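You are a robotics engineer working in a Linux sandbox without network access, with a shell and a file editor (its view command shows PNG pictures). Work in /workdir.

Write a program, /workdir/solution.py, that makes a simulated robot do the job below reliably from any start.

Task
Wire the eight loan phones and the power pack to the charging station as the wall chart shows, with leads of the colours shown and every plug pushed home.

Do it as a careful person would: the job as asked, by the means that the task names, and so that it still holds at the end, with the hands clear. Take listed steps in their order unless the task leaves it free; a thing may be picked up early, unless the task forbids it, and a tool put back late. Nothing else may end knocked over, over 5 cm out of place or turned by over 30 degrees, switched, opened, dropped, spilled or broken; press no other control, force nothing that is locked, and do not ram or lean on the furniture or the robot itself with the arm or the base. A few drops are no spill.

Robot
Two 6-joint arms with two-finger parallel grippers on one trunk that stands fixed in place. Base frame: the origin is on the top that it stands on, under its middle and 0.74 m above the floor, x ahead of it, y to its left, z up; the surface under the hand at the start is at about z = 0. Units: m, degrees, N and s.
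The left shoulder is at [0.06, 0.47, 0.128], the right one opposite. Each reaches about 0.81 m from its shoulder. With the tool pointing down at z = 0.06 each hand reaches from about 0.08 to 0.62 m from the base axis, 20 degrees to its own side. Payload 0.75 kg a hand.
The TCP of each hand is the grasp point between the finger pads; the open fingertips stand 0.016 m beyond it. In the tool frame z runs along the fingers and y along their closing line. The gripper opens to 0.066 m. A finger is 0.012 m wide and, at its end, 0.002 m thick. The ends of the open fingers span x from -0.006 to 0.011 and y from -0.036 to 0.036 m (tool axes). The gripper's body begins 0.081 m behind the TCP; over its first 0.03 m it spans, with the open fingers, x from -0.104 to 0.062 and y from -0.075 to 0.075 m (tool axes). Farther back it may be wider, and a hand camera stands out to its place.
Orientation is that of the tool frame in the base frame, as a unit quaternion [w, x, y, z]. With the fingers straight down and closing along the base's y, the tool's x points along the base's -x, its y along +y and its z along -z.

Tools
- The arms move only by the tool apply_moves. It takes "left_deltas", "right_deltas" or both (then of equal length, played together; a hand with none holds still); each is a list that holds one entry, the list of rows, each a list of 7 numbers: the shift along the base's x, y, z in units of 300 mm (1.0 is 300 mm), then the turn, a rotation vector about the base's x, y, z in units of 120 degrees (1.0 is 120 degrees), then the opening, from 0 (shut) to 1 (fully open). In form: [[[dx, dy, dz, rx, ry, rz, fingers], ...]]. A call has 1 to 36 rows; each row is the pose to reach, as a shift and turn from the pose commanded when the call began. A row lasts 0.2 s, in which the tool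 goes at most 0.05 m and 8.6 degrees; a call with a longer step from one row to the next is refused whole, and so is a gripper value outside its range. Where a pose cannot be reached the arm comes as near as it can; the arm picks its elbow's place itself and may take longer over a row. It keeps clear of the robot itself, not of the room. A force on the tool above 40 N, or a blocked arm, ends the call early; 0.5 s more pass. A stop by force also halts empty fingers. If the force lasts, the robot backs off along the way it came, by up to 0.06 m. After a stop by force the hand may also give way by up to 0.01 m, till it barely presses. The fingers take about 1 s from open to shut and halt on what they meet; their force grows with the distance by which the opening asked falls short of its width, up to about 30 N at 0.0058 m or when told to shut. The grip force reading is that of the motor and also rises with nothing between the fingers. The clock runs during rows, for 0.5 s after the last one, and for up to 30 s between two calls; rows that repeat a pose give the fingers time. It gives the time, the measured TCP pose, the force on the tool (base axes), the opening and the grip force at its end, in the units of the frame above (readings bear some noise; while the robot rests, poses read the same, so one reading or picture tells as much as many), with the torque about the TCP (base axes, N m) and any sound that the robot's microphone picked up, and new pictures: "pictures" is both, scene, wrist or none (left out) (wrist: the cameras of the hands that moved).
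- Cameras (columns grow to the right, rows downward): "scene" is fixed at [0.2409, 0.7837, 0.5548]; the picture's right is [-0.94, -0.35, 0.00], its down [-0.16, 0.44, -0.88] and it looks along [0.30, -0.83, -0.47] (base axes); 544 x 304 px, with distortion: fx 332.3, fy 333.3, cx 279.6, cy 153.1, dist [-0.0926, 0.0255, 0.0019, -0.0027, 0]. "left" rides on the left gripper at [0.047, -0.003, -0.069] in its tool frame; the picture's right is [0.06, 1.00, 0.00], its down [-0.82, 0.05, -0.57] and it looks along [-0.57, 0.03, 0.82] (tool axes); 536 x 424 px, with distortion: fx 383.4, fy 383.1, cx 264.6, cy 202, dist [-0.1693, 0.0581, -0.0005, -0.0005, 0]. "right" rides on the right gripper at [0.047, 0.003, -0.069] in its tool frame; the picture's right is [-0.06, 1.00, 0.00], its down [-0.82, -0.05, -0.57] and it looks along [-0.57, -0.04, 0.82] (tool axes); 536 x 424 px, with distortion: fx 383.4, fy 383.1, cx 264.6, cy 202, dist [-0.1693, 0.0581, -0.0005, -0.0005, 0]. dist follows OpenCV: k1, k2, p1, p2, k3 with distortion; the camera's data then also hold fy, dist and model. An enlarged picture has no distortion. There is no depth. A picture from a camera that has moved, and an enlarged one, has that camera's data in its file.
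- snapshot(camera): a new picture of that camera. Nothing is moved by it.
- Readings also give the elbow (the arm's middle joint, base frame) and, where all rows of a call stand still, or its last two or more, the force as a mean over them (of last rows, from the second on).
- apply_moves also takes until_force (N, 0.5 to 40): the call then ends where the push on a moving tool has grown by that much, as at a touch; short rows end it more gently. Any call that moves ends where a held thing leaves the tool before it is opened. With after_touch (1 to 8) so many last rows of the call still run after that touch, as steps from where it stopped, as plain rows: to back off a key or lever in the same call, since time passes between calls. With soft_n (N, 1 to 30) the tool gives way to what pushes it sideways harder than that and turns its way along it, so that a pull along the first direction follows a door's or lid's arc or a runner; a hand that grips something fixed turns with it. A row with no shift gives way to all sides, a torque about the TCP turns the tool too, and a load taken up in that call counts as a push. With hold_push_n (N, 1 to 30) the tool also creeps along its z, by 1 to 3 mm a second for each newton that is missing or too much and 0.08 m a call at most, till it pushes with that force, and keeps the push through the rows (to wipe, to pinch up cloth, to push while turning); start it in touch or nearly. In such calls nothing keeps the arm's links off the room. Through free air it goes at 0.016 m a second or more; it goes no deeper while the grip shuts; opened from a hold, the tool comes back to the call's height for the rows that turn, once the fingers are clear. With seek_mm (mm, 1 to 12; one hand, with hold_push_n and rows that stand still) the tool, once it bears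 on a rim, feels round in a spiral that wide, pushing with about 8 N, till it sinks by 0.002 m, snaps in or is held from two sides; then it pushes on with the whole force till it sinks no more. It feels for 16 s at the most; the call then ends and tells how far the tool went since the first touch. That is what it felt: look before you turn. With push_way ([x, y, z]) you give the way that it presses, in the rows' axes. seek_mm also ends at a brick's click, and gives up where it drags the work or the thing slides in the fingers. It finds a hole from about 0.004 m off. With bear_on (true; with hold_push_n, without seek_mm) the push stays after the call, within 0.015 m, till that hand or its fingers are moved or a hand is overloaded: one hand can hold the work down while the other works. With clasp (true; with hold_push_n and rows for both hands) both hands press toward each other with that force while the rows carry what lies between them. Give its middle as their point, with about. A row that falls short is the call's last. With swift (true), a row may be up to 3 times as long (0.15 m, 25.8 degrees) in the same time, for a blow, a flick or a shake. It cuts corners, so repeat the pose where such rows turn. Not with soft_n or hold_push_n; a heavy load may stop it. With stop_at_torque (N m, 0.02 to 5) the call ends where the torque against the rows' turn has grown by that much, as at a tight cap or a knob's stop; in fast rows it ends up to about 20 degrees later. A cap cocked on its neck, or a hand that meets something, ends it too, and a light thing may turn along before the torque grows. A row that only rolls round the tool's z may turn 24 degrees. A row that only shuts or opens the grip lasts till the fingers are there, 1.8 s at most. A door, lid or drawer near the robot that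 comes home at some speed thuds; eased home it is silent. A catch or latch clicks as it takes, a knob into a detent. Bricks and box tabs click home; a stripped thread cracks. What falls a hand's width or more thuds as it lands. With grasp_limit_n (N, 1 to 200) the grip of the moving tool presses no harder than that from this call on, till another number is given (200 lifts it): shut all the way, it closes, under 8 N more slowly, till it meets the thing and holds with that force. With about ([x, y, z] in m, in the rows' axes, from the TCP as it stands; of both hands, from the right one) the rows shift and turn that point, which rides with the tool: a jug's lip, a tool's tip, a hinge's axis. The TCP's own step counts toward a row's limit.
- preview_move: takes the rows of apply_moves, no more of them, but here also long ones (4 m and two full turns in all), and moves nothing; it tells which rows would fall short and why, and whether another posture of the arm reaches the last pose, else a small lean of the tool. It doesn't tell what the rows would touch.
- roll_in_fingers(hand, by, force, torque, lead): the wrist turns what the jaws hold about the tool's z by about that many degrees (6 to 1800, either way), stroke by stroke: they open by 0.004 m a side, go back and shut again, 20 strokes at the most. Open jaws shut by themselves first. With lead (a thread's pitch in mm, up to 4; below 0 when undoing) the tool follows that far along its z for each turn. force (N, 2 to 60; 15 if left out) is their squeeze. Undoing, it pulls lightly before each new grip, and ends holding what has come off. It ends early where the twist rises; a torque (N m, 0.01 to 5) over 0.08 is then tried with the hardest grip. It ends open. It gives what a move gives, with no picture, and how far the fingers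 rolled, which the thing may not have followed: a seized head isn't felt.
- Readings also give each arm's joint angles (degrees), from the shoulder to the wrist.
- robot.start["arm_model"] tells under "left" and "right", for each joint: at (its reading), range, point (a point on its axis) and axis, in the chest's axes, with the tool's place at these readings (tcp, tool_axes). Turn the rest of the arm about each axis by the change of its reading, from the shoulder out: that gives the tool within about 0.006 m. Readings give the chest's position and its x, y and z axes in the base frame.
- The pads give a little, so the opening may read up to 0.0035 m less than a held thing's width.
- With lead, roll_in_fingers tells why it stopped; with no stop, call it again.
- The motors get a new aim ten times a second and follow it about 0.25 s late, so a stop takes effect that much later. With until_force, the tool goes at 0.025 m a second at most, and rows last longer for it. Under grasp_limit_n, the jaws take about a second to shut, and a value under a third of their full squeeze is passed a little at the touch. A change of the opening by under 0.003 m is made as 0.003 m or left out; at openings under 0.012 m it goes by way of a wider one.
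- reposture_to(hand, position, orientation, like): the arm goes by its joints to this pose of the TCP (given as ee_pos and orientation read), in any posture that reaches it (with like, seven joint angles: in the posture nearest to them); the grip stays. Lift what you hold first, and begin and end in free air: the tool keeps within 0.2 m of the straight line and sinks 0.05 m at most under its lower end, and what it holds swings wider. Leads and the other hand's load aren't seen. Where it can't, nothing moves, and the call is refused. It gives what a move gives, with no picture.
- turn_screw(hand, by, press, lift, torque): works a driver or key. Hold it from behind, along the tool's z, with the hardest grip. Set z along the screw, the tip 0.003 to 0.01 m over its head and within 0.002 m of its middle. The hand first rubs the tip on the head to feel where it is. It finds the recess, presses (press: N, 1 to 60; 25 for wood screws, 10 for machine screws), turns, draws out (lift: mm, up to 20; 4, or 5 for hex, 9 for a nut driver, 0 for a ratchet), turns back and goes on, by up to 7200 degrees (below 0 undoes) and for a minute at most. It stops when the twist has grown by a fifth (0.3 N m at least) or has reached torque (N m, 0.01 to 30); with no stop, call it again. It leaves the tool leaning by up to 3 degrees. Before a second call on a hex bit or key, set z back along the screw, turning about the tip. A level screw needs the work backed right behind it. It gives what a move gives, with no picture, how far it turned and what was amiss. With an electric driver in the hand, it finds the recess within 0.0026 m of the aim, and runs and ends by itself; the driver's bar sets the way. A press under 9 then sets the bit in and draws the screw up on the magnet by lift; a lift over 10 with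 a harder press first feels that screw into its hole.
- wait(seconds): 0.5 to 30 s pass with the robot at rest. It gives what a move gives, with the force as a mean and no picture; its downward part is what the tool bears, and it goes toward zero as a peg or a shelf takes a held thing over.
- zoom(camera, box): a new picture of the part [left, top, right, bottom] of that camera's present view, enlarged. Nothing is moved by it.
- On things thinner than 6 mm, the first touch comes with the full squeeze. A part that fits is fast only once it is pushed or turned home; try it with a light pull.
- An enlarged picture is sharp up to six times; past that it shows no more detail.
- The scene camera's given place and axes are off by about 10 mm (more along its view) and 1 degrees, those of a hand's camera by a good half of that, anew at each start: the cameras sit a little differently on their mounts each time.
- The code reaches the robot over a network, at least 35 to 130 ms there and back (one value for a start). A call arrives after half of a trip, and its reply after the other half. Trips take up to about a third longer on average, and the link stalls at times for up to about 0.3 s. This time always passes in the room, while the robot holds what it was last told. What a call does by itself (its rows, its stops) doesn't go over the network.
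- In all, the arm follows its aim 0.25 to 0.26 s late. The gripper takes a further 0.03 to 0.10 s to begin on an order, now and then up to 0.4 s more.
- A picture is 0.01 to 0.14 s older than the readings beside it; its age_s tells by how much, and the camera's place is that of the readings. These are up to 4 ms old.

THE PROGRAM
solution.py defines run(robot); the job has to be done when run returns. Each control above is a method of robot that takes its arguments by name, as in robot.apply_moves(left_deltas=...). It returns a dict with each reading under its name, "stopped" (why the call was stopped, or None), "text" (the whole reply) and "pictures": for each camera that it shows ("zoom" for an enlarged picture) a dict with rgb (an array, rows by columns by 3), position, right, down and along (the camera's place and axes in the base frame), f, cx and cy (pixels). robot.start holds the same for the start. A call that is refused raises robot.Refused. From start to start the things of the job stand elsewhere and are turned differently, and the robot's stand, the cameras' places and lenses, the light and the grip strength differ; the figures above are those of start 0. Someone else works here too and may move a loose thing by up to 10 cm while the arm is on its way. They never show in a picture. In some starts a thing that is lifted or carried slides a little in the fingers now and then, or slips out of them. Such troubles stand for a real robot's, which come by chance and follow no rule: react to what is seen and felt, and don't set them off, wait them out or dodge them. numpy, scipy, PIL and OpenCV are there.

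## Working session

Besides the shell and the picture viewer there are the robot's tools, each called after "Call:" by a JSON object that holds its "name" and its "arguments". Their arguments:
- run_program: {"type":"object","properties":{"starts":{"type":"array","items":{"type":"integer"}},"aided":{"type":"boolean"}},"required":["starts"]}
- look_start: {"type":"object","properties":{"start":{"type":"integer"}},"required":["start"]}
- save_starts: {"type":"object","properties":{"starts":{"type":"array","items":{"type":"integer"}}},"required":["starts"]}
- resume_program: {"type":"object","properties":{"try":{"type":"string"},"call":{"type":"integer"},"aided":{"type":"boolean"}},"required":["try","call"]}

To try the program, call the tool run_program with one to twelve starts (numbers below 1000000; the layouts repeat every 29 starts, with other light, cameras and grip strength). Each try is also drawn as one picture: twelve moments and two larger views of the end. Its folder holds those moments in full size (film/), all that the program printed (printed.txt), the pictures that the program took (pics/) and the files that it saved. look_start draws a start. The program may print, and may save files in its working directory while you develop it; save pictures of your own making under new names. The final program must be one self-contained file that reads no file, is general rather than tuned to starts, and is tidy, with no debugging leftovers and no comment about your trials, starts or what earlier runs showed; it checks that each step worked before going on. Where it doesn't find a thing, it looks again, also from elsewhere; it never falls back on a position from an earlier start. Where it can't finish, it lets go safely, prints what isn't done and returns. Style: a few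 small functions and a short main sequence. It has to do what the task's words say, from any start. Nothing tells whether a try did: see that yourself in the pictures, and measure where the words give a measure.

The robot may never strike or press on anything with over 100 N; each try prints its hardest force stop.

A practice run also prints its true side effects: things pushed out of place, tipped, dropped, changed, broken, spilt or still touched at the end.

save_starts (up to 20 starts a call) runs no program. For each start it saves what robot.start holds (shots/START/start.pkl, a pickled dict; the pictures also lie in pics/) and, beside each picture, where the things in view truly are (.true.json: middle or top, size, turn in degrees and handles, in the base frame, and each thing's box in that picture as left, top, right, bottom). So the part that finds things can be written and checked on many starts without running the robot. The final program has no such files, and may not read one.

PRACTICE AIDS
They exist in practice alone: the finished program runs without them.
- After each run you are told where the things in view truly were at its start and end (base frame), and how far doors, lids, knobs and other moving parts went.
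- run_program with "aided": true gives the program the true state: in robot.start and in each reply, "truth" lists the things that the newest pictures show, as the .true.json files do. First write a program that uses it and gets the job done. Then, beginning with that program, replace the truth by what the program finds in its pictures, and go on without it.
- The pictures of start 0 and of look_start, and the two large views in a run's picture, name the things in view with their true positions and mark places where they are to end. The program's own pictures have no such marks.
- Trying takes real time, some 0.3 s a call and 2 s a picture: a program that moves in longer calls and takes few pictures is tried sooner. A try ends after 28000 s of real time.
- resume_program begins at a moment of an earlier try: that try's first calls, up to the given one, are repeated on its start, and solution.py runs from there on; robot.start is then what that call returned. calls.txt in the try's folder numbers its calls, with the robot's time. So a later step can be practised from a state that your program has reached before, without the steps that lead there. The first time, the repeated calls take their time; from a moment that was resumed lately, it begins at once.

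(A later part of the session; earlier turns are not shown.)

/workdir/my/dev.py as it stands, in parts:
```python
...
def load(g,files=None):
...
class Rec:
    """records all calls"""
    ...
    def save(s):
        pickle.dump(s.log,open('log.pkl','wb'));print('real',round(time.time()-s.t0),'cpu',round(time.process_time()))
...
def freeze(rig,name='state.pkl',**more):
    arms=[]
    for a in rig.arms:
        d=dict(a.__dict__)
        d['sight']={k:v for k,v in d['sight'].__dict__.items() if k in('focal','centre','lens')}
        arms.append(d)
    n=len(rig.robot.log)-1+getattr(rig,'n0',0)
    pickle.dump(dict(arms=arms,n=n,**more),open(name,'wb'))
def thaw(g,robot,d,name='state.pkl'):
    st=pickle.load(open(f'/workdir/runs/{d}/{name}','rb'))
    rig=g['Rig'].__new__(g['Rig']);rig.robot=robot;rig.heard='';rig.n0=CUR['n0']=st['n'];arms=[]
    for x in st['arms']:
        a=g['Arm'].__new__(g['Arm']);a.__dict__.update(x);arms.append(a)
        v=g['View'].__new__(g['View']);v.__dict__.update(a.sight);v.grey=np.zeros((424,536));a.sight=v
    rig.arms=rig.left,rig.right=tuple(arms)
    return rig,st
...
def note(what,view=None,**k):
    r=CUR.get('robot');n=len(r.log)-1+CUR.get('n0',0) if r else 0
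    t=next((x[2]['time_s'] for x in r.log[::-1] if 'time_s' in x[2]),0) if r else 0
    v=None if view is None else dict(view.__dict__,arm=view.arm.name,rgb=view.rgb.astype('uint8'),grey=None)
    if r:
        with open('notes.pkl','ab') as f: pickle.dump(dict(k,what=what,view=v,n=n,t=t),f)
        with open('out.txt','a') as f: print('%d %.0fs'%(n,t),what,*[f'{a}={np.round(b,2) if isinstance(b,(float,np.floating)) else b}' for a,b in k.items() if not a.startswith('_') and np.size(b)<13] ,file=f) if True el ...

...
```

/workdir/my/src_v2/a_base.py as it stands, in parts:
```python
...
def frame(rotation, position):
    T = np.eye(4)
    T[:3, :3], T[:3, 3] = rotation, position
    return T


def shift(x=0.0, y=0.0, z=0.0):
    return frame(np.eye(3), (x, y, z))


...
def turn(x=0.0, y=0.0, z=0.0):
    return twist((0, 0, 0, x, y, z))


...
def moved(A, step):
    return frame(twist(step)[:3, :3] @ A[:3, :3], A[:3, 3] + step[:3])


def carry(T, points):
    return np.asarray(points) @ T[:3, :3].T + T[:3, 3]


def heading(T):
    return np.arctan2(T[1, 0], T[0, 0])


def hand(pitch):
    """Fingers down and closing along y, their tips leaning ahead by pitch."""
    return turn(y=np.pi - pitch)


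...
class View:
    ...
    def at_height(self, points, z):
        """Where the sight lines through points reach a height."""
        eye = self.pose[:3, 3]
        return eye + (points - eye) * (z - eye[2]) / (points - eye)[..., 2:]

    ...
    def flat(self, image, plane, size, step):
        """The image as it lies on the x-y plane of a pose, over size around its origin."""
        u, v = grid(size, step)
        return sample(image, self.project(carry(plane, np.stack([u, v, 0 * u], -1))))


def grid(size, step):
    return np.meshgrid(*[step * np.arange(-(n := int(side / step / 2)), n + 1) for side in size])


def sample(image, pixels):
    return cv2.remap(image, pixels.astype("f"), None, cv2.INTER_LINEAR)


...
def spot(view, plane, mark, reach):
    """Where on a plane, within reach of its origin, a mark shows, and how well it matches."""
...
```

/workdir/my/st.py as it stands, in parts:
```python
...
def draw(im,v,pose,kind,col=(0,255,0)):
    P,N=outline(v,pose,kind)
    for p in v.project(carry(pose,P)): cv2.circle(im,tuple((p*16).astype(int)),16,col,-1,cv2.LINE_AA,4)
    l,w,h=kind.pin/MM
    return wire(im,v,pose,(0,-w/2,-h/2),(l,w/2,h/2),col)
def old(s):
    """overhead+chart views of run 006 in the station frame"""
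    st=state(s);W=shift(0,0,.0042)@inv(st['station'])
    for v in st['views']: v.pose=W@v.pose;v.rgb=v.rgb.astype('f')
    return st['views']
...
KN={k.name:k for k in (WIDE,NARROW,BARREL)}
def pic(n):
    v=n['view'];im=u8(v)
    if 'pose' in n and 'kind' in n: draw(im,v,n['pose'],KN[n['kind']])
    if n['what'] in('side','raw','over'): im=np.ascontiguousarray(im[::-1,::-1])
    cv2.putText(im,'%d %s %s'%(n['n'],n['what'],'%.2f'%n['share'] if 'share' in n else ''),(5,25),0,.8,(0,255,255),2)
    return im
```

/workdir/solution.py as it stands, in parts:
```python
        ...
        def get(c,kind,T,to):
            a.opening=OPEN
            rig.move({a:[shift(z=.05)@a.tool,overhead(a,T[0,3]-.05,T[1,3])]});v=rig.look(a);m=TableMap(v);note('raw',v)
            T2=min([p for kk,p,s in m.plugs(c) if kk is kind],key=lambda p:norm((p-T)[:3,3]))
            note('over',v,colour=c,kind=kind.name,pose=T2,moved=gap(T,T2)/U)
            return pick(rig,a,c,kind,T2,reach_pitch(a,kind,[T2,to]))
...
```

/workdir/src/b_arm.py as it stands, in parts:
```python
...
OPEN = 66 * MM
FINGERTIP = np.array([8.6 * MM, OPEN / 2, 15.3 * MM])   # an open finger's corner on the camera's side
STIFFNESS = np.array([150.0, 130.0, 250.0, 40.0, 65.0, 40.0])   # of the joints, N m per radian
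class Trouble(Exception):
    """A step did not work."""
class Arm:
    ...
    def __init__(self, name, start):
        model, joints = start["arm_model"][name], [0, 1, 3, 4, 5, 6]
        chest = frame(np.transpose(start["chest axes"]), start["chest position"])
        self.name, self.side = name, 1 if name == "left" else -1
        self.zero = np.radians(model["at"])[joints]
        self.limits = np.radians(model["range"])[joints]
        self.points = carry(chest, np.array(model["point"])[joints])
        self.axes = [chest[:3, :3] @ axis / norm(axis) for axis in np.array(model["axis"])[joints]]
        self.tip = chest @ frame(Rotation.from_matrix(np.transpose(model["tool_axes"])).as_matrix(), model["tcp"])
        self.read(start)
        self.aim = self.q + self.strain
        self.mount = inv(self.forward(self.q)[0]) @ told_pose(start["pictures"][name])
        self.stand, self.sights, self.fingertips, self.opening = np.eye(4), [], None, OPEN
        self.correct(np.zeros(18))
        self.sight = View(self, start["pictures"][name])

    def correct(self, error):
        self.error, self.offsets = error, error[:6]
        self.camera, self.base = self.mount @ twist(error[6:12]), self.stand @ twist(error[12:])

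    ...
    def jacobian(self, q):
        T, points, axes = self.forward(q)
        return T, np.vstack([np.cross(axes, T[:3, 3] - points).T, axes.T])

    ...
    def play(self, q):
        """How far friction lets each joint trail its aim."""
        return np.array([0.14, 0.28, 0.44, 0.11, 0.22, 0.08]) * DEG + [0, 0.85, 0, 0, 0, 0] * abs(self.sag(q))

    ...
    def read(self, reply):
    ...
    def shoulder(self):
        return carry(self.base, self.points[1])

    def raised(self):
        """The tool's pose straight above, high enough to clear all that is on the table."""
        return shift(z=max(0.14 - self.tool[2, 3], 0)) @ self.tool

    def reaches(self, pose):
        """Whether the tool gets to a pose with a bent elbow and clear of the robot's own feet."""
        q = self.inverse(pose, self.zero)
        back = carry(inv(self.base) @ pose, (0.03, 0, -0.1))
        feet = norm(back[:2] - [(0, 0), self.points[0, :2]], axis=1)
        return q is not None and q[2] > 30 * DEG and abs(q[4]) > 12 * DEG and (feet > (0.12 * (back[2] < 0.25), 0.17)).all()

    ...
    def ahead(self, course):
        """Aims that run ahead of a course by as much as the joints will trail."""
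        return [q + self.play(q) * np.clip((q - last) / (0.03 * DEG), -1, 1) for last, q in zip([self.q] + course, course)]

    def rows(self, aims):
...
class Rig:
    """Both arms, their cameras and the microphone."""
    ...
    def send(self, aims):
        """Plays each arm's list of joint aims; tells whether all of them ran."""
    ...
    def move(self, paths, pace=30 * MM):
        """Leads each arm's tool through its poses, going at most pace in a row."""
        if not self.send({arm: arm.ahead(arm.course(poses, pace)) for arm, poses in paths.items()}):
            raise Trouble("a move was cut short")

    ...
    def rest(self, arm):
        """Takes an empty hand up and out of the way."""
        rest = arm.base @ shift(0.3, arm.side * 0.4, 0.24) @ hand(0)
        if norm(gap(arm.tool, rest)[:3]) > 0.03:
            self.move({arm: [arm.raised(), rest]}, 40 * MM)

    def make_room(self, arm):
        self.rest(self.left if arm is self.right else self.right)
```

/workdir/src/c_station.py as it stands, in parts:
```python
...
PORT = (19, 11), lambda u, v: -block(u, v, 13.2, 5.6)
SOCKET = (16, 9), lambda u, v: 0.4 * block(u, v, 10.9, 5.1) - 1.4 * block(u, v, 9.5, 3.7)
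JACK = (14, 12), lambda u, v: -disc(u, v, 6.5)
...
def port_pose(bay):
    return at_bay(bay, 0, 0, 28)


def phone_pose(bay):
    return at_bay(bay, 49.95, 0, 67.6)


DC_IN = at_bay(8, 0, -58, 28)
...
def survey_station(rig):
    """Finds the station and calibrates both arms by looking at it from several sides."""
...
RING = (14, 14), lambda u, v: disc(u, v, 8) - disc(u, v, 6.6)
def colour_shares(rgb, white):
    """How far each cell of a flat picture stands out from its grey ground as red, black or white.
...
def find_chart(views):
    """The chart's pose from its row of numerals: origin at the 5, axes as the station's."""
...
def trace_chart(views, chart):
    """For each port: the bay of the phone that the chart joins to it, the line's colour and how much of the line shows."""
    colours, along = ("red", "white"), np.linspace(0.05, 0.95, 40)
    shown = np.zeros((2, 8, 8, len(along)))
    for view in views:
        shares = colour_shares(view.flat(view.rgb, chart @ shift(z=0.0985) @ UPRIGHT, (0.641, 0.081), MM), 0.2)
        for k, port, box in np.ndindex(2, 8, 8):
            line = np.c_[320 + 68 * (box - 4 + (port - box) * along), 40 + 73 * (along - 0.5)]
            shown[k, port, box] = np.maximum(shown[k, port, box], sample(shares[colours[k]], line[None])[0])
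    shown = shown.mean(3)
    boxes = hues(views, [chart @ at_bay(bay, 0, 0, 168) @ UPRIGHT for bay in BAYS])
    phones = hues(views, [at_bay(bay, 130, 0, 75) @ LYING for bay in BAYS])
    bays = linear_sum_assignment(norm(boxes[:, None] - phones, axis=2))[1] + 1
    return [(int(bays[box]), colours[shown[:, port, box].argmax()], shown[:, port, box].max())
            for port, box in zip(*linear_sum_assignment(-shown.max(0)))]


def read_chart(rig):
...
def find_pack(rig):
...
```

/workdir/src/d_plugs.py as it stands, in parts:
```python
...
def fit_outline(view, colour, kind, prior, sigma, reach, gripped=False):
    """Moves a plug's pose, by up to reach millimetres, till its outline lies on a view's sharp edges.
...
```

View /workdir/my/m.png

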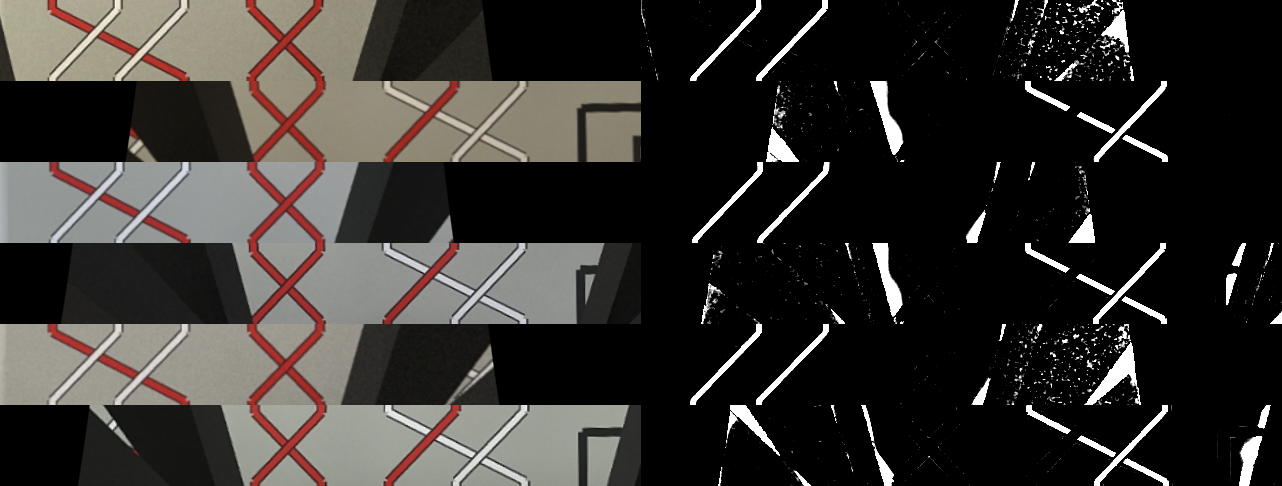

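```bash
cd /workdir && python - <<'E'
s=open('src/c_station.py').read()
s=s.replace('''        shares = colour_shares(view.flat(view.rgb, chart @ shift(z=0.0985) @ UPRIGHT, (0.641, 0.081), MM), 0.2)
''','''        band = view.flat(view.rgb, chart @ shift(z=0.096) @ UPRIGHT, (0.641, 0.081), MM)
        board = cv2.erode(cv2.medianBlur(band[..., 0].astype("B"), 15), np.ones((21, 21))) > 0.4 * band[..., 0].max()
        shares = {colour: cv2.dilate(share * board, np.ones((5, 7))) for colour, share in colour_shares(band, 0.25).items()}
''').replace('320 + 68 * (box - 4 + (port - box) * along), 40 + 73 *','322 + 67.5 * (box - 4 + (port - box) * along), 40 + 71 *')
open('src/c_station.py','w').write(s)
E
cat > src/e_table.py <<'E'


# ---------------------------------------------------------------- leads on the table

KINDS = {"red": (WIDE, NARROW), "white": (WIDE, NARROW), "black": (BARREL,)}
STATION_BOX = np.array(list(itertools.product((-0.002, 0.2), (-0.29, 0.306), (0, 0.076))))


@dataclasses.dataclass(eq=False)
class Plug:
    """A loose plug; crowding is the area, in square millimetres, of other things on it and close beside it."""
    colour: str
    kind: Kind
    pose: np.ndarray
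    crowding: float = 0.0

    def distance(self, pose):
        return norm((self.pose - pose)[:2, 3])


@functools.cache
def footprint(kind, yaw):
    """A plug's body and the start of its cable from above, one cell to the millimetre."""
    (u, v), (length, width, _) = grid((70, 70), 1), kind.body / MM
    x, y = u * np.cos(yaw) + v * np.sin(yaw), v * np.cos(yaw) - u * np.sin(yaw)
    inside = lambda x, length, width: np.clip(length / 2 - abs(x), 0, 1) * np.clip(width / 2 - abs(y), 0, 1)
    return np.float32(inside(x, length, width) + inside(x + length / 2 + 9, 20, 4.5))


class Table:
    """What was last seen on the table: the loose plugs, and maps with one cell to the millimetre."""

    MIDDLE, SIZE = shift(-0.15, 0), (0.6, 1.12)

    def __init__(self):
        blank = np.zeros(grid(self.SIZE, MM)[0].shape, "f")
        self.plugs, self.known, self.shares = [], blank.copy(), {colour: blank.copy() for colour in KINDS}
        self.origin = np.array(blank.shape[::-1]) // 2 - self.MIDDLE[:2, 3] / MM

    def cell(self, points):
        return points[..., :2] / MM + self.origin

    def patch(self, image, pose, x, y):
        """A map's cells within ranges, in millimetres, of a pose's x and y."""
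        u, v = np.meshgrid(np.arange(*x), np.arange(*y))
        return sample(image, self.cell(carry(pose, np.dstack([u, v, 0 * u]) * MM)))

    def match(self, shares, colour):
        """The plugs whose footprints show in the maps."""
        votes = np.pad(shares[colour] + np.minimum(sum(shares.values()), 1) - 1, 35, constant_values=-1)
        rows, cols = 2 * np.array(np.nonzero(cv2.blur(shares[colour], (13, 13))[::2, ::2] > 0.5))
        trials = list(itertools.product(KINDS[colour], np.arange(-180, 180, 6) * DEG))
        shapes = np.array([footprint(*trial) for trial in trials])
        scores = np.tensordot(np.lib.stride_tricks.sliding_window_view(votes, (71, 71))[rows, cols], shapes, ((1, 2), (1, 2)))
        while scores.max(initial=0) > 140:
            at, best = np.unravel_index(scores.argmax(), scores.shape)
            (kind, yaw), (x, y) = trials[best], ((cols[at], rows[at]) - self.origin) * MM
            yield Plug(colour, kind, shift(x, y, kind.body[2] / 2) @ turn(z=yaw) @ shift(*-kind.middle))
            way = (cols - cols[at] + 1j * (rows - rows[at])) * np.exp(-1j * yaw)
            scores[np.hypot(way.real / 28, way.imag / 11) < 1] = 0

    def update(self, view, sockets):
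        """Takes in a view from above; gives the loose plugs in it."""
        rgb = view.flat(view.rgb, self.MIDDLE @ shift(z=6 * MM), self.SIZE, MM)
        ground = np.percentile(view.rgb, 70, axis=(0, 1))
        bulky = ndimage.distance_transform_edt(rgb[..., 0] < 0.5 * ground[0]) > 11
        seen = np.float32(ndimage.distance_transform_edt(~bulky) > 14)
        cv2.fillConvexPoly(seen, cv2.convexHull(np.int32(self.cell(view.at_height(STATION_BOX, 6 * MM)))), 0)
        rgb[seen == 0] = ground
        shares = {colour: share * seen for colour, share in colour_shares(rgb, 0.5).items()}
        for colour in KINDS:
            self.shares[colour] = np.where(seen, shares[colour], self.shares[colour])
        self.known = np.maximum(self.known, seen)
        seated = [shift(*view.at_height(carry(socket.pose, socket.kind.middle), 6 * MM)) for socket in sockets if socket.filled]
        shows = lambda plug, margin: self.patch(seen, plug.pose, (-34 - margin, -2), (-9 - margin, 10 + margin)).all()
        found = [plug for colour in KINDS for plug in self.match(shares, colour)
                 if shows(plug, 0) and all(norm(carry(plug.pose, plug.kind.middle) - pose[:3, 3]) > 11 * MM for pose in seated)]
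        for plug in found:
            side = plug.kind.body[1] / MM / 2
            taken = sum(shares.values())
            plug.crowding = sum(self.patch(image, plug.pose, (-26, 2), y).sum() for image, y in (
                (taken, (side + 2.5, side + 9)), (taken, (-side - 8.5, -side - 2)), (taken - shares[plug.colour], (2 - side, side - 2))))
        self.plugs = found + [old for old in self.plugs if not shows(old, 4) and all(new.distance(old.pose) > 0.01 for new in found)]
        note("table", view, _plugs=[(p.colour, p.kind.name, p.pose, p.crowding) for p in found])
        return found

    def lift(self, plug):
        """Forgets the lead of a plug that is taken off the table."""
        share = self.shares[plug.colour]
        parts = np.float32(ndimage.label(cv2.dilate(share, np.ones((7, 7))) > 0.5)[0])
        part = lambda plug: self.patch(parts, plug.pose, (-16, -8), (-2, 3)).max()
        share[parts == part(plug)] = 0
        self.plugs = [other for other in self.plugs if other is not plug]

    def clutter(self, pose):
        """How much a lead would lie on, were it laid down with its first plug at a pose."""
        taken = sum(self.shares.values()) + 1 - self.known
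        return (10 * self.patch(taken, pose, (-35, 15), (-22, 23)).sum() + self.patch(taken, pose, (-100, 15), (-60, 15)).sum()
                + 0.1 * self.patch(taken, pose, (-170, -100), (-55, 10)).sum())
E
cat > src/f_handling.py <<'E'


# ---------------------------------------------------------------- handling plugs

HANG = 0.275   # a lead whose one plug is held this high hangs clear of the others


@dataclasses.dataclass(eq=False)
class Socket:
    """A socket; its pose is that of a plug pushed home in it."""
    name: str
    colour: str
    kind: Kind
    mark: tuple
    pose: np.ndarray
    filled: bool = False


def overhead(arm, x, y, distance=0.29):
    """A tool pose at which the camera looks at a place on the table from as nearly above as the arm can."""
    for lean in range(0, 60, 5):
        tool = shift(x, y) @ hand((lean - 35) * DEG) @ shift(*-carry(arm.camera, (0, 0, distance)))
        if arm.reaches(tool):
            return tool
    raise Trouble(f"out of the {arm.name} camera's sight")


def hold(kind, pitch, clearance=0.0):
    """The tool's pose, in a lying plug's frame, that holds it with the fingertips so far off the table."""
    return shift(3 * MM - kind.body[0], 0, clearance - kind.body[2] / 2) @ hand(pitch) @ shift(*-FINGERTIP * (1, 0, 1))


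def choose_hand(rig, kind, poses):
    """An arm, and a lean of its fingers, with which it reaches a plug in all these poses."""
    for arm in sorted(rig.arms, key=lambda arm: max(norm(pose[:3, 3] - arm.shoulder) for pose in poses)):
        for pitch in np.array([22, 27, 32, 36, 12, 0, -10]) * DEG:
            if all(arm.reaches(pose @ shift(x, 0, z) @ hold(kind, pitch)) for pose in poses for x, z in ((0.01, 0), (-0.03, 0.04))):
                return arm, pitch
    raise Trouble("out of both arms' reach")


def aloft(arm, pose, held):
    """A tool pose that has a held plug at this place, tilted no more than the arm's reach demands."""
    way = np.cross(pose[:3, 3] - arm.shoulder, (0, 0, 1))
    for tilt in np.array([0, 10, 20, 30, 40, 50, 60, -15, -30]) * DEG:
        tool = moved(pose, np.r_[0, 0, 0, tilt * way / norm(way)]) @ inv(held)
        if arm.reaches(tool):
            return tool
    raise Trouble(f"too high for the {arm.name} arm")


class Grip:
    """One plug in one hand, from the table to where it is to go; held is its pose in the tool's frame."""

    def __init__(self, rig, plug, goal):
        self.rig, self.colour, self.kind = rig, plug.colour, plug.kind
        self.arm, self.pitch = choose_hand(rig, plug.kind, [plug.pose, goal])
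        self.held = None

    @property
    def pose(self):
        return self.arm.tool @ self.held

    def fit(self, view, pose, sigma, reach, gripped):
        pose, share = fit_outline(view, self.colour, self.kind, pose, np.repeat([MM, DEG], 3) * sigma, reach, gripped)
        note("fit", view, colour=self.colour, kind=self.kind.name, pose=pose, share=share)
        if share < 0.4:
            raise Trouble(f"the {self.colour} {self.kind.name} plug is not where it should be")
        return pose

    def take(self, pose, clearance=0.0):
        """Looks closely at the plug and grips it; tells whether the grip is good enough to push it home."""
        rig, arm, kind = self.rig, self.arm, self.kind
        around = hold(kind, self.pitch, clearance)
        rig.make_room(arm)
        arm.opening = 40 * MM
        rig.move({arm: [arm.raised(), pose @ shift(-0.03, 0, 0.09) @ around, pose @ shift(-0.02, 0, 0.036) @ around]}, 40 * MM)
        pose = self.fit(rig.look(arm, carry(pose, kind.solid), 15 * MM), pose, (5, 5, 1.5, 6, 7, 6), 8, False)
        middle = carry(pose, kind.middle)
        level = shift(*middle[:2], max(middle[2] - MM, kind.body[2] / 2)) @ turn(z=heading(pose)) @ shift(*-kind.middle)
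        note("lies", None, at=gap(np.eye(4), pose) / U, pitch=self.pitch / DEG, arm=arm.name)
        arm.opening = kind.body[1] + 10 * MM
        rig.move({arm: [level @ shift(-0.002, 0, 0.016) @ around, level @ around, level @ around]}, 8 * MM)
        note("down", None, miss=gap(level @ around, arm.tool) / U)
        if norm(gap(level @ around, arm.tool)[:3]) > 8 * MM:
            raise Trouble("something is in the fingers' way")
        rig.grip(arm, 0)
        if arm.width < 5 * MM:
            raise Trouble("the fingers missed the plug")
        aside = inv(arm.tool) @ pose
        centred = shift(aside[0, 3], 0, aside[2, 3]) @ turn(y=np.arctan2(-aside[2, 0], aside[0, 0]))
        self.held = centred
        note("grasp", None, width=arm.width / MM, inhand=gap(np.eye(4), hold(kind, self.pitch) @ self.held) / U)
        askew = gap(np.eye(4), hold(kind, self.pitch) @ self.held @ shift(*kind.middle)) - np.r_[kind.middle, 0, 0, 0]
        return abs(arm.width + MM - kind.body[1]) < MM and abs(askew[0]) < 4 * MM and askew[2] > -3.5 * MM and abs(askew[4]) < 12 * DEG

    def go(self, poses, pace=30 * MM):
        self.rig.move({self.arm: [aloft(self.arm, pose, self.held) for pose in poses]}, pace)

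    def swing(self, landing):
        """Lifts the whole lead clear and lets it down again, till its other plug lies beside the landing pose."""
        self.go([shift(z=0.03) @ self.pose], 12 * MM)
        above = lambda pose, z: shift(0, 0, z - pose[2, 3]) @ pose
        self.go([above(self.pose, HANG), above(landing, HANG), above(landing, 0.16), above(landing, 0.06)], 25 * MM)

    def release(self):
        rig, arm = self.rig, self.arm
        rig.send({arm: [(arm.aim + arm.q) / 2, arm.q]})
        rig.grip(arm, self.kind.body[1] + 10 * MM)
        rig.move({arm: [arm.tool @ shift(z=-0.03)]}, 15 * MM)

    def sight(self, socket):
        """Looks at the held plug and the socket together; gives the plug's pose at which its pin touches the mouth."""
        arm, kind, pose = self.arm, self.kind, socket.pose
        view = self.rig.look(arm, np.r_[carry(self.pose, kind.solid), [pose[:3, 3]]])
        before = self.pose
        self.held = inv(arm.tool) @ self.fit(view, self.pose, (1, 1, 1, 2, 4, 1.5), 5, True)
        point, score = spot(view, pose @ UPRIGHT, socket.mark, 4 * MM)
        note("sight", None, slip=gap(before, self.pose) / U, port=None if point is None else carry(inv(pose), point) / MM, score=score)
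        if score < 0.55:
            raise Trouble(f"{socket.name} does not show")
        return frame(pose[:3, :3], point) @ shift(-kind.pin[0])

    def push(self, poses, forces):
        """Leads the plug through nearby poses, one a row, pushing along its pin with the forces."""
        arm, aims = self.arm, []
        course = [arm.course([pose @ inv(self.held)], 30 * MM)[-1] for pose in poses]
        for q, aim, force in zip(course, arm.ahead(course), forces):
            T, J = arm.jacobian(q + arm.offsets)
            plug = T @ self.held
            aims.append(aim + J.T @ np.r_[plug[:3, 0], np.cross((plug - T)[:3, 3], plug[:3, 0])] * force / STIFFNESS)
        self.rig.send({arm: aims})

    def press(self, mouth, aside):
        """Feels for the mouth at one place and, if the pin enters, pushes till it snaps home; gives where it first got to."""
        at = lambda depth: mouth @ shift(depth * MM, *aside * MM)
        where = lambda: (inv(mouth) @ self.pose)[:3, 3] / MM
        self.push([at(depth) for depth in (-9, -4.5, -2.5, -1, 0.5, 0.8, 1.1, 1.4)], (0, 0, 0, 0, 0, 2, 5, 8))
        first = where()
        note("peck", None, aside=aside, at=first, force=self.arm.force)
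        for force, entered in (12, 0.8), (16, 2.5), (20, 3.5), (23, 3.5), (26, 3.5):
            depth = where()[0]
            if "snap" in self.rig.heard or not entered < depth < 14 or norm(where()[1:]) > 3:
                break
            self.push([at(depth + 1), at(depth + 2)], (force - 2, force))
            note("push", None, F=force, at=where(), force=self.arm.force)
        return first

    def insert(self, socket):
        standoff = socket.pose @ shift(-self.kind.pin[0] - 14 * MM)
        self.rig.heard = ""
        for aside in (0, 0), (0, 0), (0, -1), (0, 1), (1, 0), (-1, 0), (0, -2), (0, 2):
            self.rig.send({self.arm: [(self.arm.aim + self.arm.q) / 2] + self.arm.ahead(self.arm.course([standoff @ inv(self.held)], 10 * MM))})
            first = self.press(self.sight(socket), aside + self.arm.drift)
            if "snap" in self.rig.heard:
                socket.filled = True
                note("SEATED", None, name=socket.name)
                return
            self.arm.drift = np.clip(self.arm.drift + 0.4 * np.clip(aside - first[1:], -2, 2), -2, 2)
        raise Trouble(f"the plug did not go into {socket.name}")
E
cat > src/g_job.py <<'E'


# ---------------------------------------------------------------- the job

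class Job:
    """Wires the leads one by one from left to right, clearing the table before each port first."""

    def __init__(self, rig, chart):
        self.rig, self.table, self.random = rig, Table(), np.random.default_rng(0)
        self.leads = [(Socket(f"port {port}", colour, WIDE, PORT, port_pose(port)),
                       Socket(f"the phone in bay {bay}", colour, NARROW, SOCKET, phone_pose(bay))) for port, bay, colour in chart]
        self.leads.append((Socket("DC IN", "black", BARREL, JACK, DC_IN), Socket("the power pack", "black", BARREL, RING, None)))
        self.sockets = [socket for lead in self.leads for socket in lead]

    def look(self, x, y):
        """Looks down on a place with the nearer hand; gives the loose plugs there."""
        rig = self.rig
        arm = min(rig.arms, key=lambda arm: abs(arm.shoulder[1] - y) + 0.3 * abs(arm.tool[1, 3] - y))
        rig.make_room(arm)
        if arm.tool[2, 3] < 0.1:
            rig.move({arm: [arm.raised()]})
        arm.opening = OPEN
        rig.move({arm: [overhead(arm, x, y)]}, 40 * MM)
        return self.table.update(rig.look(arm), self.sockets)

    def survey(self):
        rig = self.rig
        for arm in rig.arms:
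            arm.opening = OPEN
        for places in (0.08, -0.34), (0.21, -0.2), (0.35, -0.06):
            rig.move({arm: [arm.raised(), overhead(arm, -0.16, y)] for arm, y in zip(rig.arms, places)}, 40 * MM)
            for arm in rig.arms:
                self.table.update(rig.look(arm), self.sockets)

    def free_place(self, plug, arms):
        """A clear place behind the finished leads where one of the arms can lay a lead down."""
        places = [shift(x, y, plug.kind.body[2] / 2) @ turn(z=yaw) for x in (-0.18, -0.2, -0.23)
                  for y in np.arange(-0.42, 0.42, 0.015) for yaw in (-0.5, 0, 0.5) if abs(y - plug.pose[1, 3]) < 0.3]
        for place in sorted(places, key=lambda place: self.table.clutter(place) + 500 * plug.distance(place)):
            if any(all(arm.reaches(place @ shift(x, 0, z) @ hold(plug.kind, pitch)) for x, z in ((0.01, 0), (-0.04, 0.04))) for arm, pitch in arms):
                return place
        raise Trouble("there is no room to lay a lead down")

    def lay_aside(self, grip, plug):
        self.table.lift(plug)
        place = self.free_place(plug, [(grip.arm, grip.pitch)])
        note("PARK", None, colour=plug.colour, kind=plug.kind.name, at=gap(np.eye(4), place) / U)
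        grip.swing(place)
        grip.go([shift(z=MM) @ place], 12 * MM)
        grip.release()
        self.table.plugs.append(Plug(plug.colour, plug.kind, place))

    def clear_way(self, socket):
        """Lays aside the other leads that lie before a socket; gives the plug that is to go into it."""
        lane = socket.pose[1, 3]
        in_way = lambda plug: plug.pose[0, 3] > -0.16 and -0.1 < plug.pose[1, 3] - lane < 0.08
        for _ in range(6):
            self.look(-0.13, lane - 0.03)
            plugs = [plug for plug in self.table.plugs if plug.kind is not NARROW]
            chosen = min((plug for plug in plugs if plug.colour == socket.colour), default=None,
                         key=lambda plug: plug.distance(socket.pose) + 0.05 * (plug.pose[0, 3] < -0.16) - in_way(plug))
            others = [plug for plug in plugs if in_way(plug) and plug is not chosen and not plug.colour == socket.colour == "black"]
            if not others:
                break
            other = min(others, key=lambda plug: plug.crowding)
            grip = Grip(self.rig, other, other.pose)
            grip.take(other.pose)
            self.lay_aside(grip, other)
        if chosen is None:
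            self.survey()
            raise Trouble(f"no loose {socket.colour} lead was found")
        return chosen

    def first_end(self, socket, landing):
        plug = self.clear_way(socket)
        if plug.distance(socket.pose @ shift(-0.13, -0.03)) > 0.11:
            near = [other for other in self.look(*plug.pose[:2, 3] - (0.04, 0)) if (other.colour, other.kind) == (plug.colour, plug.kind)]
            if not near:
                raise Trouble(f"a {plug.colour} lead has been moved")
            plug = min(near, key=lambda other: other.distance(plug.pose))
        grip = Grip(self.rig, plug, socket.pose)
        if not grip.take(plug.pose):
            self.lay_aside(grip, plug)
            raise Trouble("the plug had to be laid down again")
        self.table.lift(plug)
        grip.swing(landing @ shift(0, 0.045))
        grip.go([socket.pose @ shift(-0.05, -0.015, 0.005), socket.pose @ shift(-0.035)], 15 * MM)
        grip.insert(socket)
        grip.release()

    def second_end(self, socket, landing):
        if socket.mark is RING:
            socket.pose = find_pack(self.rig)
        plugs = [plug for plug in self.look(landing[0, 3] - 0.05, landing[1, 3]) if (plug.colour, plug.kind) == (socket.colour, socket.kind)]
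        if not plugs:
            raise Trouble("the lead's other end was not found")
        plug = min(plugs, key=lambda plug: plug.distance(landing))
        note("landed", None, off=gap(landing, plug.pose) / U, crowding=plug.crowding)
        grip = Grip(self.rig, plug, socket.pose)
        if not grip.take(plug.pose):
            grip.go([shift(z=0.03) @ grip.pose, shift(z=socket.kind.body[2] / 2 + MM) @ landing], 12 * MM)
            grip.release()
            raise Trouble("the plug had to be laid down again")
        over = socket.pose @ shift(-0.035, 0, 0.03)
        grip.go([shift(-0.01, 0, 0.04) @ grip.pose, shift(-0.01, 0, over[2, 3]) @ grip.pose, over])
        grip.insert(socket)
        grip.release()

    def let_go(self):
        """After trouble: sets down what is held and gets the hands clear."""
        for arm in self.rig.arms:
            if arm.opening < 5 * MM:
                self.rig.send({arm: [(arm.aim + arm.q) / 2, arm.q]})
                if arm.width > 5 * MM and arm.tool[2, 3] > 0.03:
                    back = shift(min(-0.09 - arm.tool[0, 3], 0)) @ arm.tool
                    self.rig.move({arm: [back, shift(0, -0.04, 0.024 - back[2, 3]) @ back]})
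                self.rig.grip(arm, 30 * MM)
            self.rig.move({arm: [arm.raised()]}, 12 * MM)

    def connect(self, first, second):
        landing = first.pose @ shift(-0.07, -0.07, -first.pose[2, 3])
        if second.mark is RING:
            landing = landing @ shift(-0.03)
        for _ in range(4):
            try:
                if not first.filled:
                    self.first_end(first, landing)
                if not second.filled:
                    self.second_end(second, landing)
                return
            except Trouble as trouble:
                print(f"{first.name} to {second.name}: {trouble}")
                note("TROUBLE", None, text=str(trouble))
                self.let_go()


def run(robot):
    rig = Rig(robot)
    survey_station(rig)
    job = Job(rig, read_chart(rig))
    job.survey()
    for lead in job.leads:
        note("checkpoint", None, _job=job)
        job.connect(*lead)
    job.survey()
    for arm in rig.arms:
        rig.rest(arm)
    print("not done:", [socket.name for socket in job.sockets if not socket.filled])
E
python - <<'E'
s=open('/workdir/src/b_arm.py').read()
s=s.replace("        self.correct(np.zeros(18))\n","        self.drift = np.zeros(2)   # how far, in millimetres, to aim beside a mouth to hit it\n        self.correct(np.zeros(18))\n")
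s=s.replace('''        return [q + self.play(q) * np.clip((q - last) / (0.03 * DEG), -1, 1) for last, q in zip([self.q] + course, course)]
''','''        aims, lead = [], np.zeros(6)
        for last, q in zip([self.q] + course, course):
            lead = np.clip((q - last) / (0.03 * DEG), -1, 1) if norm(q - last) > 1e-6 else lead
            aims.append(q + self.play(q) * lead)
        return aims
''')
open('/workdir/src/b_arm.py','w').write(s)
s=open('/workdir/src/e_table.py').read()
i=s.index('    def clutter(')
s=s[:i]+'''    def clutter(self, poses):
        """How much a lead would lie on, were it laid down with its first plug at each pose."""
        taken = sum(self.shares.values()) + 1 - self.known
        return np.array([10 * self.patch(taken, pose, (-35, 15), (-22, 23)).sum() + self.patch(taken, pose, (-100, 15), (-60, 15)).sum()
                         + self.patch(taken - 0.97 * (1 - self.known), pose, (-170, -100), (-55, 10)).sum() for pose in poses])
'''.replace("taken - 0.97 * (1 - self.known), pose","behind, pose").replace("        return np.array([10","        behind = taken - 0.97 * (1 - self.known)\n        return np.array([10")
open('/workdir/src/e_table.py','w').write(s)
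s=open('/workdir/src/g_job.py').read()
s=s.replace('''        for place in sorted(places, key=lambda place: self.table.clutter(place) + 500 * plug.distance(place)):
''','''        for place in np.array(places)[np.argsort(self.table.clutter(places) + [500 * plug.distance(place) for place in places])]:
''')
open('/workdir/src/g_job.py','w').write(s)
s=open('/workdir/my/dev.py').read()
s=s.replace("    v=None if view is None","""    if what=='checkpoint':
        job=k.pop('_job');T=job.table;k['call']=n
        freeze(job.rig,f'state{n}.pkl',chart=[(i+1,int(b.name[-1]),a.colour) for i,(a,b) in enumerate(job.leads[:8])],sockets=[(x.filled,x.pose) for x in job.sockets],
               plugs=[dict(p.__dict__,kind=p.kind.name) for p in T.plugs],known=T.known.astype(bool),shares={c:(x*255).astype('B') for c,x in T.shares.items()})
    v=None if view is None""")
s+='''
def resume(g,robot,d,n):
    rig,st=thaw(g,robot,d,f'state{n}.pkl');job=g['Job'](rig,st['chart']);T=job.table
    for x,(f,p) in zip(job.sockets,st['sockets']): x.filled,x.pose=f,p
    T.plugs=[g['Plug'](**dict(p,kind=g[p['kind'].upper()])) for p in st['plugs']];T.known=st['known'].astype('f');T.shares={c:x/np.float32(255) for c,x in st['shares'].items()}
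    return job
'''
open('/workdir/my/dev.py','w').write(s)
s=open('/workdir/my/st.py').read()
s=s.replace("    if n['what'] in('side','raw','over')","""    for c,k,T,cr in n.get('_plugs',()):
        draw(im,v,T,KN[k],(0,255,0) if k!='narrow' else (0,200,255))
    if n['what'] in('side','raw','over','table','pack')""")
open('/workdir/my/st.py','w').write(s)
E
cat > my/devsol.py <<'E'
import sys;sys.path.insert(0,'/workdir/my')
from dev import *;load(globals())
main=run
def run(robot):
    robot=Rec(robot)
    try: main(robot)
    except Exception: traceback.print_exc(file=sys.stdout,limit=-3)
    robot.save()
E
cp my/devsol.py solution.py
cd my && cat > t1.py <<'E'
from st import *
import time
ims=[]
for s in (1,3,4,5,6,7,8,16,20,22,26,0):
    vs=old(s);c=find_chart(vs[:2])
    T=Table();t=time.time()
    for v in vs[2:]: T.update(v,[])
    print(s,' '.join('%d%s%.2f'%(a,b[0],c) for a,b,c in trace_chart(vs[:2],c)),round(time.time()-t,1),len(T.plugs),' '.join('%s%s%d'%(p.colour[0],p.kind.name[0],p.crowding) for p in sorted(T.plugs,key=lambda p:-p.pose[1,3])))
E
python t1.py
```

```text
Traceback (most recent call last):
  File "/workdir/my/t1.py", line 1, in <module>
    from st import *
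  File "/workdir/my/st.py", line 2, in <module>
    from dev import *;load(globals())
                      ~~~~^^^^^^^^^^^
  File "/workdir/my/dev.py", line 5, in load
    exec(compile(open(f).read(),f,'exec'),g)
    ~~~~^^^^^^^^^^^^^^^^^^^^^^^^^^^^^^^^^^^^
  File "/workdir/src/e_table.py", line 9, in <module>
    @dataclasses.dataclass(eq=False)
     ^^^^^^^^^^^
NameError: name 'dataclasses' is not defined. Did you forget to import 'dataclasses'?
```

```bash
cd /workdir; ls; ls src my; wc -l src/*.py; cat src/a_base.py
```

```text
my
pics
runs
shots
solution.py
src
start0
my:
D.pkl
F.pkl
S.pkl
__pycache__
all.pkl
ba0.pkl
ba0.py
ba1.pkl
ba1.py
ba2.pkl
ba2.py
ba3.py
cal.pkl
cal2.py
coarse.py
dev.py
devsol.py
feat.py
fit1.py
fit2.py
fit3.py
fit4.py
geo.py
hz.py
id.py
id2.py
id3.py
kin.py
lay.py
m.png
m2.png
mont.py
obs.pkl
obs2.pkl
pl.py
src_v1
src_v2
st.py
t1.py
tips.py
track.py
trk.pkl
v.py

src:
a_base.py
b_arm.py
c_station.py
d_plugs.py
e_table.py
f_handling.py
g_job.py
  159 src/a_base.py
  197 src/b_arm.py
  235 src/c_station.py
   67 src/d_plugs.py
  100 src/e_table.py
  160 src/f_handling.py
  148 src/g_job.py
 1066 total
import functools
import itertools

import cv2
import numpy as np
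from numpy.linalg import inv, norm
from scipy import ndimage
from scipy.optimize import linear_sum_assignment
from scipy.spatial.transform import Rotation

MM, DEG = 0.001, np.pi / 180


# ---------------------------------------------------------------- geometry

def frame(rotation, position):
    T = np.eye(4)
    T[:3, :3], T[:3, 3] = rotation, position
    return T


def shift(x=0.0, y=0.0, z=0.0):
    return frame(np.eye(3), (x, y, z))


def twist(v):
    """The pose with translation v[:3] and rotation vector v[3:]."""
    return frame(cv2.Rodrigues(np.array(v[3:6], float))[0], v[:3])


def turn(x=0.0, y=0.0, z=0.0):
    return twist((0, 0, 0, x, y, z))


def gap(A, B):
    """Shift and rotation vector, in base axes, that take pose A to pose B."""
    return np.r_[B[:3, 3] - A[:3, 3], Rotation.from_matrix(B[:3, :3] @ A[:3, :3].T).as_rotvec()]


def moved(A, step):
    return frame(twist(step)[:3, :3] @ A[:3, :3], A[:3, 3] + step[:3])


def carry(T, points):
    return np.asarray(points) @ T[:3, :3].T + T[:3, 3]


def heading(T):
    return np.arctan2(T[1, 0], T[0, 0])


def hand(pitch):
    """Fingers down and closing along y, their tips leaning ahead by pitch."""
    return turn(y=np.pi - pitch)


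def solve(residual, x, sigma, scales):
    """Robust Gauss-Newton fit with a zero-mean prior; gives the estimate and its covariance."""
    x, sigma = np.array(x, float), np.asarray(sigma, float)
    for scale in scales:
        r = residual(x)
        J = np.array([residual(x + d) - r for d in np.diag(sigma * 1e-3)]).T * 1e3
        weight = 1 / (1 + (r / scale) ** 2)
        spread = inv(J.T @ (J * weight[:, None]) + np.eye(len(x)))
        x -= sigma * (spread @ (J.T @ (weight * r) + x / sigma))
    return x, spread * np.outer(sigma, sigma)


# ---------------------------------------------------------------- pictures

LYING = frame([[0, -1, 0], [-1, 0, 0], [0, 0, -1]], (0, 0, 0))    # picture axes on a level face
UPRIGHT = frame([[0, 0, 1], [-1, 0, 0], [0, -1, 0]], (0, 0, 0))   # and on one that faces the robot


def told_pose(picture):
    axes = np.c_[picture["right"], picture["down"], picture["along"]]
    return frame(Rotation.from_matrix(axes).as_matrix(), picture["position"])


class View:
    """A hand camera's picture, with its lens and its pose in the base frame."""

    def __init__(self, arm, picture):
        self.arm, self.q, self.width, self.rgb = arm, arm.q, arm.width, picture["rgb"].astype("f")
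        self.grey = self.rgb.mean(2)
        self.focal = np.array([picture["f"], picture.get("fy", picture["f"])])
        self.centre = np.array([picture["cx"], picture["cy"]])
        self.lens = picture.get("dist", np.zeros(5))
        self.tool = arm.tool
        self.pose = self.tool @ arm.camera

    def project(self, points, pose=None):
        k1, k2, p1, p2, _ = self.lens
        local = carry(inv(self.pose if pose is None else pose), points)
        depth = np.maximum(local[..., 2], MM)
        x, y = local[..., 0] / depth, local[..., 1] / depth
        r = np.minimum(x * x + y * y, 1.5)
        gain = 1 + r * (k1 + r * k2) + 2 * (p1 * y + p2 * x) * (r < 1.5)
        return np.stack([x * gain + p2 * r, y * gain + p1 * r], -1) * self.focal + self.centre

    def at_height(self, points, z):
        """Where the sight lines through points reach a height."""
        eye = self.pose[:3, 3]
        return eye + (points - eye) * (z - eye[2]) / (points - eye)[..., 2:]

    def inside(self, pixels, margin=0):
        return ((pixels >= margin) & (pixels <= np.array(self.grey.shape[::-1]) - 1 - margin)).all(-1)

    def flat(self, image, plane, size, step):
        """The image as it lies on the x-y plane of a pose, over size around its origin."""
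        u, v = grid(size, step)
        return sample(image, self.project(carry(plane, np.stack([u, v, 0 * u], -1))))


def grid(size, step):
    return np.meshgrid(*[step * np.arange(-(n := int(side / step / 2)), n + 1) for side in size])


def sample(image, pixels):
    return cv2.remap(image, pixels.astype("f"), None, cv2.INTER_LINEAR)


def block(u, v, width, height):
    step = u[0, 1] - u[0, 0]
    return np.clip((width / 2 - abs(u)) / step + 0.5, 0, 1) * np.clip((height / 2 - abs(v)) / step + 0.5, 0, 1)


def disc(u, v, width):
    return np.clip((width / 2 - np.hypot(u, v)) / (u[0, 1] - u[0, 0]) + 0.5, 0, 1)


def lettering(u, v, text, width, height, stroke=17):
    page = np.zeros((200, 100 + 110 * len(text)), np.uint8)
    for i, letter in enumerate(text):
        cv2.putText(page, letter, (40 + 110 * i, 150), cv2.FONT_HERSHEY_SIMPLEX, 4, 1, stroke)
    x, y, w, h = cv2.boundingRect(page)
    page = cv2.GaussianBlur(page.astype("f"), (0, 0), 0.6 * (u[0, 1] - u[0, 0]) * h / height)
    return sample(page, np.stack([x + w * (0.5 + u / width), y + h * (0.5 + v / height)], -1))


def correlate(patch, pattern):
    grain = np.random.default_rng(0).random(patch.shape, "f")   # keeps blank areas from matching
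    return cv2.matchTemplate(patch + 2 * grain, cv2.GaussianBlur(pattern.astype("f"), (0, 0), 0.7), cv2.TM_CCOEFF_NORMED)


def spot(view, plane, mark, reach):
    """Where on a plane, within reach of its origin, a mark shows, and how well it matches."""
    size, draw = mark
    if not view.inside(view.project(plane[:3, 3])):
        return None, 0
    step = max(0.8 * norm(plane[:3, 3] - view.pose[:3, 3]) / view.focal[0], 0.15 * MM)
    patch = view.flat(view.grey, plane, np.array(size) * MM + 2 * reach + 4 * step, step)
    score = correlate(patch, draw(*grid(size, step / MM)))
    row, col = np.unravel_index(score.argmax(), score.shape)
    if not (0 < row < len(score) - 1 and 0 < col < score.shape[1] - 1):
        return None, 0
    top = [(a - c) / (2 * (a - 2 * b + c)) for a, b, c in (score[row, col - 1:col + 2], score[row - 1:row + 2, col])]
    u, v = (np.add((col, row), top) - np.array(score.shape[::-1]) // 2) * step
    return carry(plane, (u, v, 0)), score[row, col]
```

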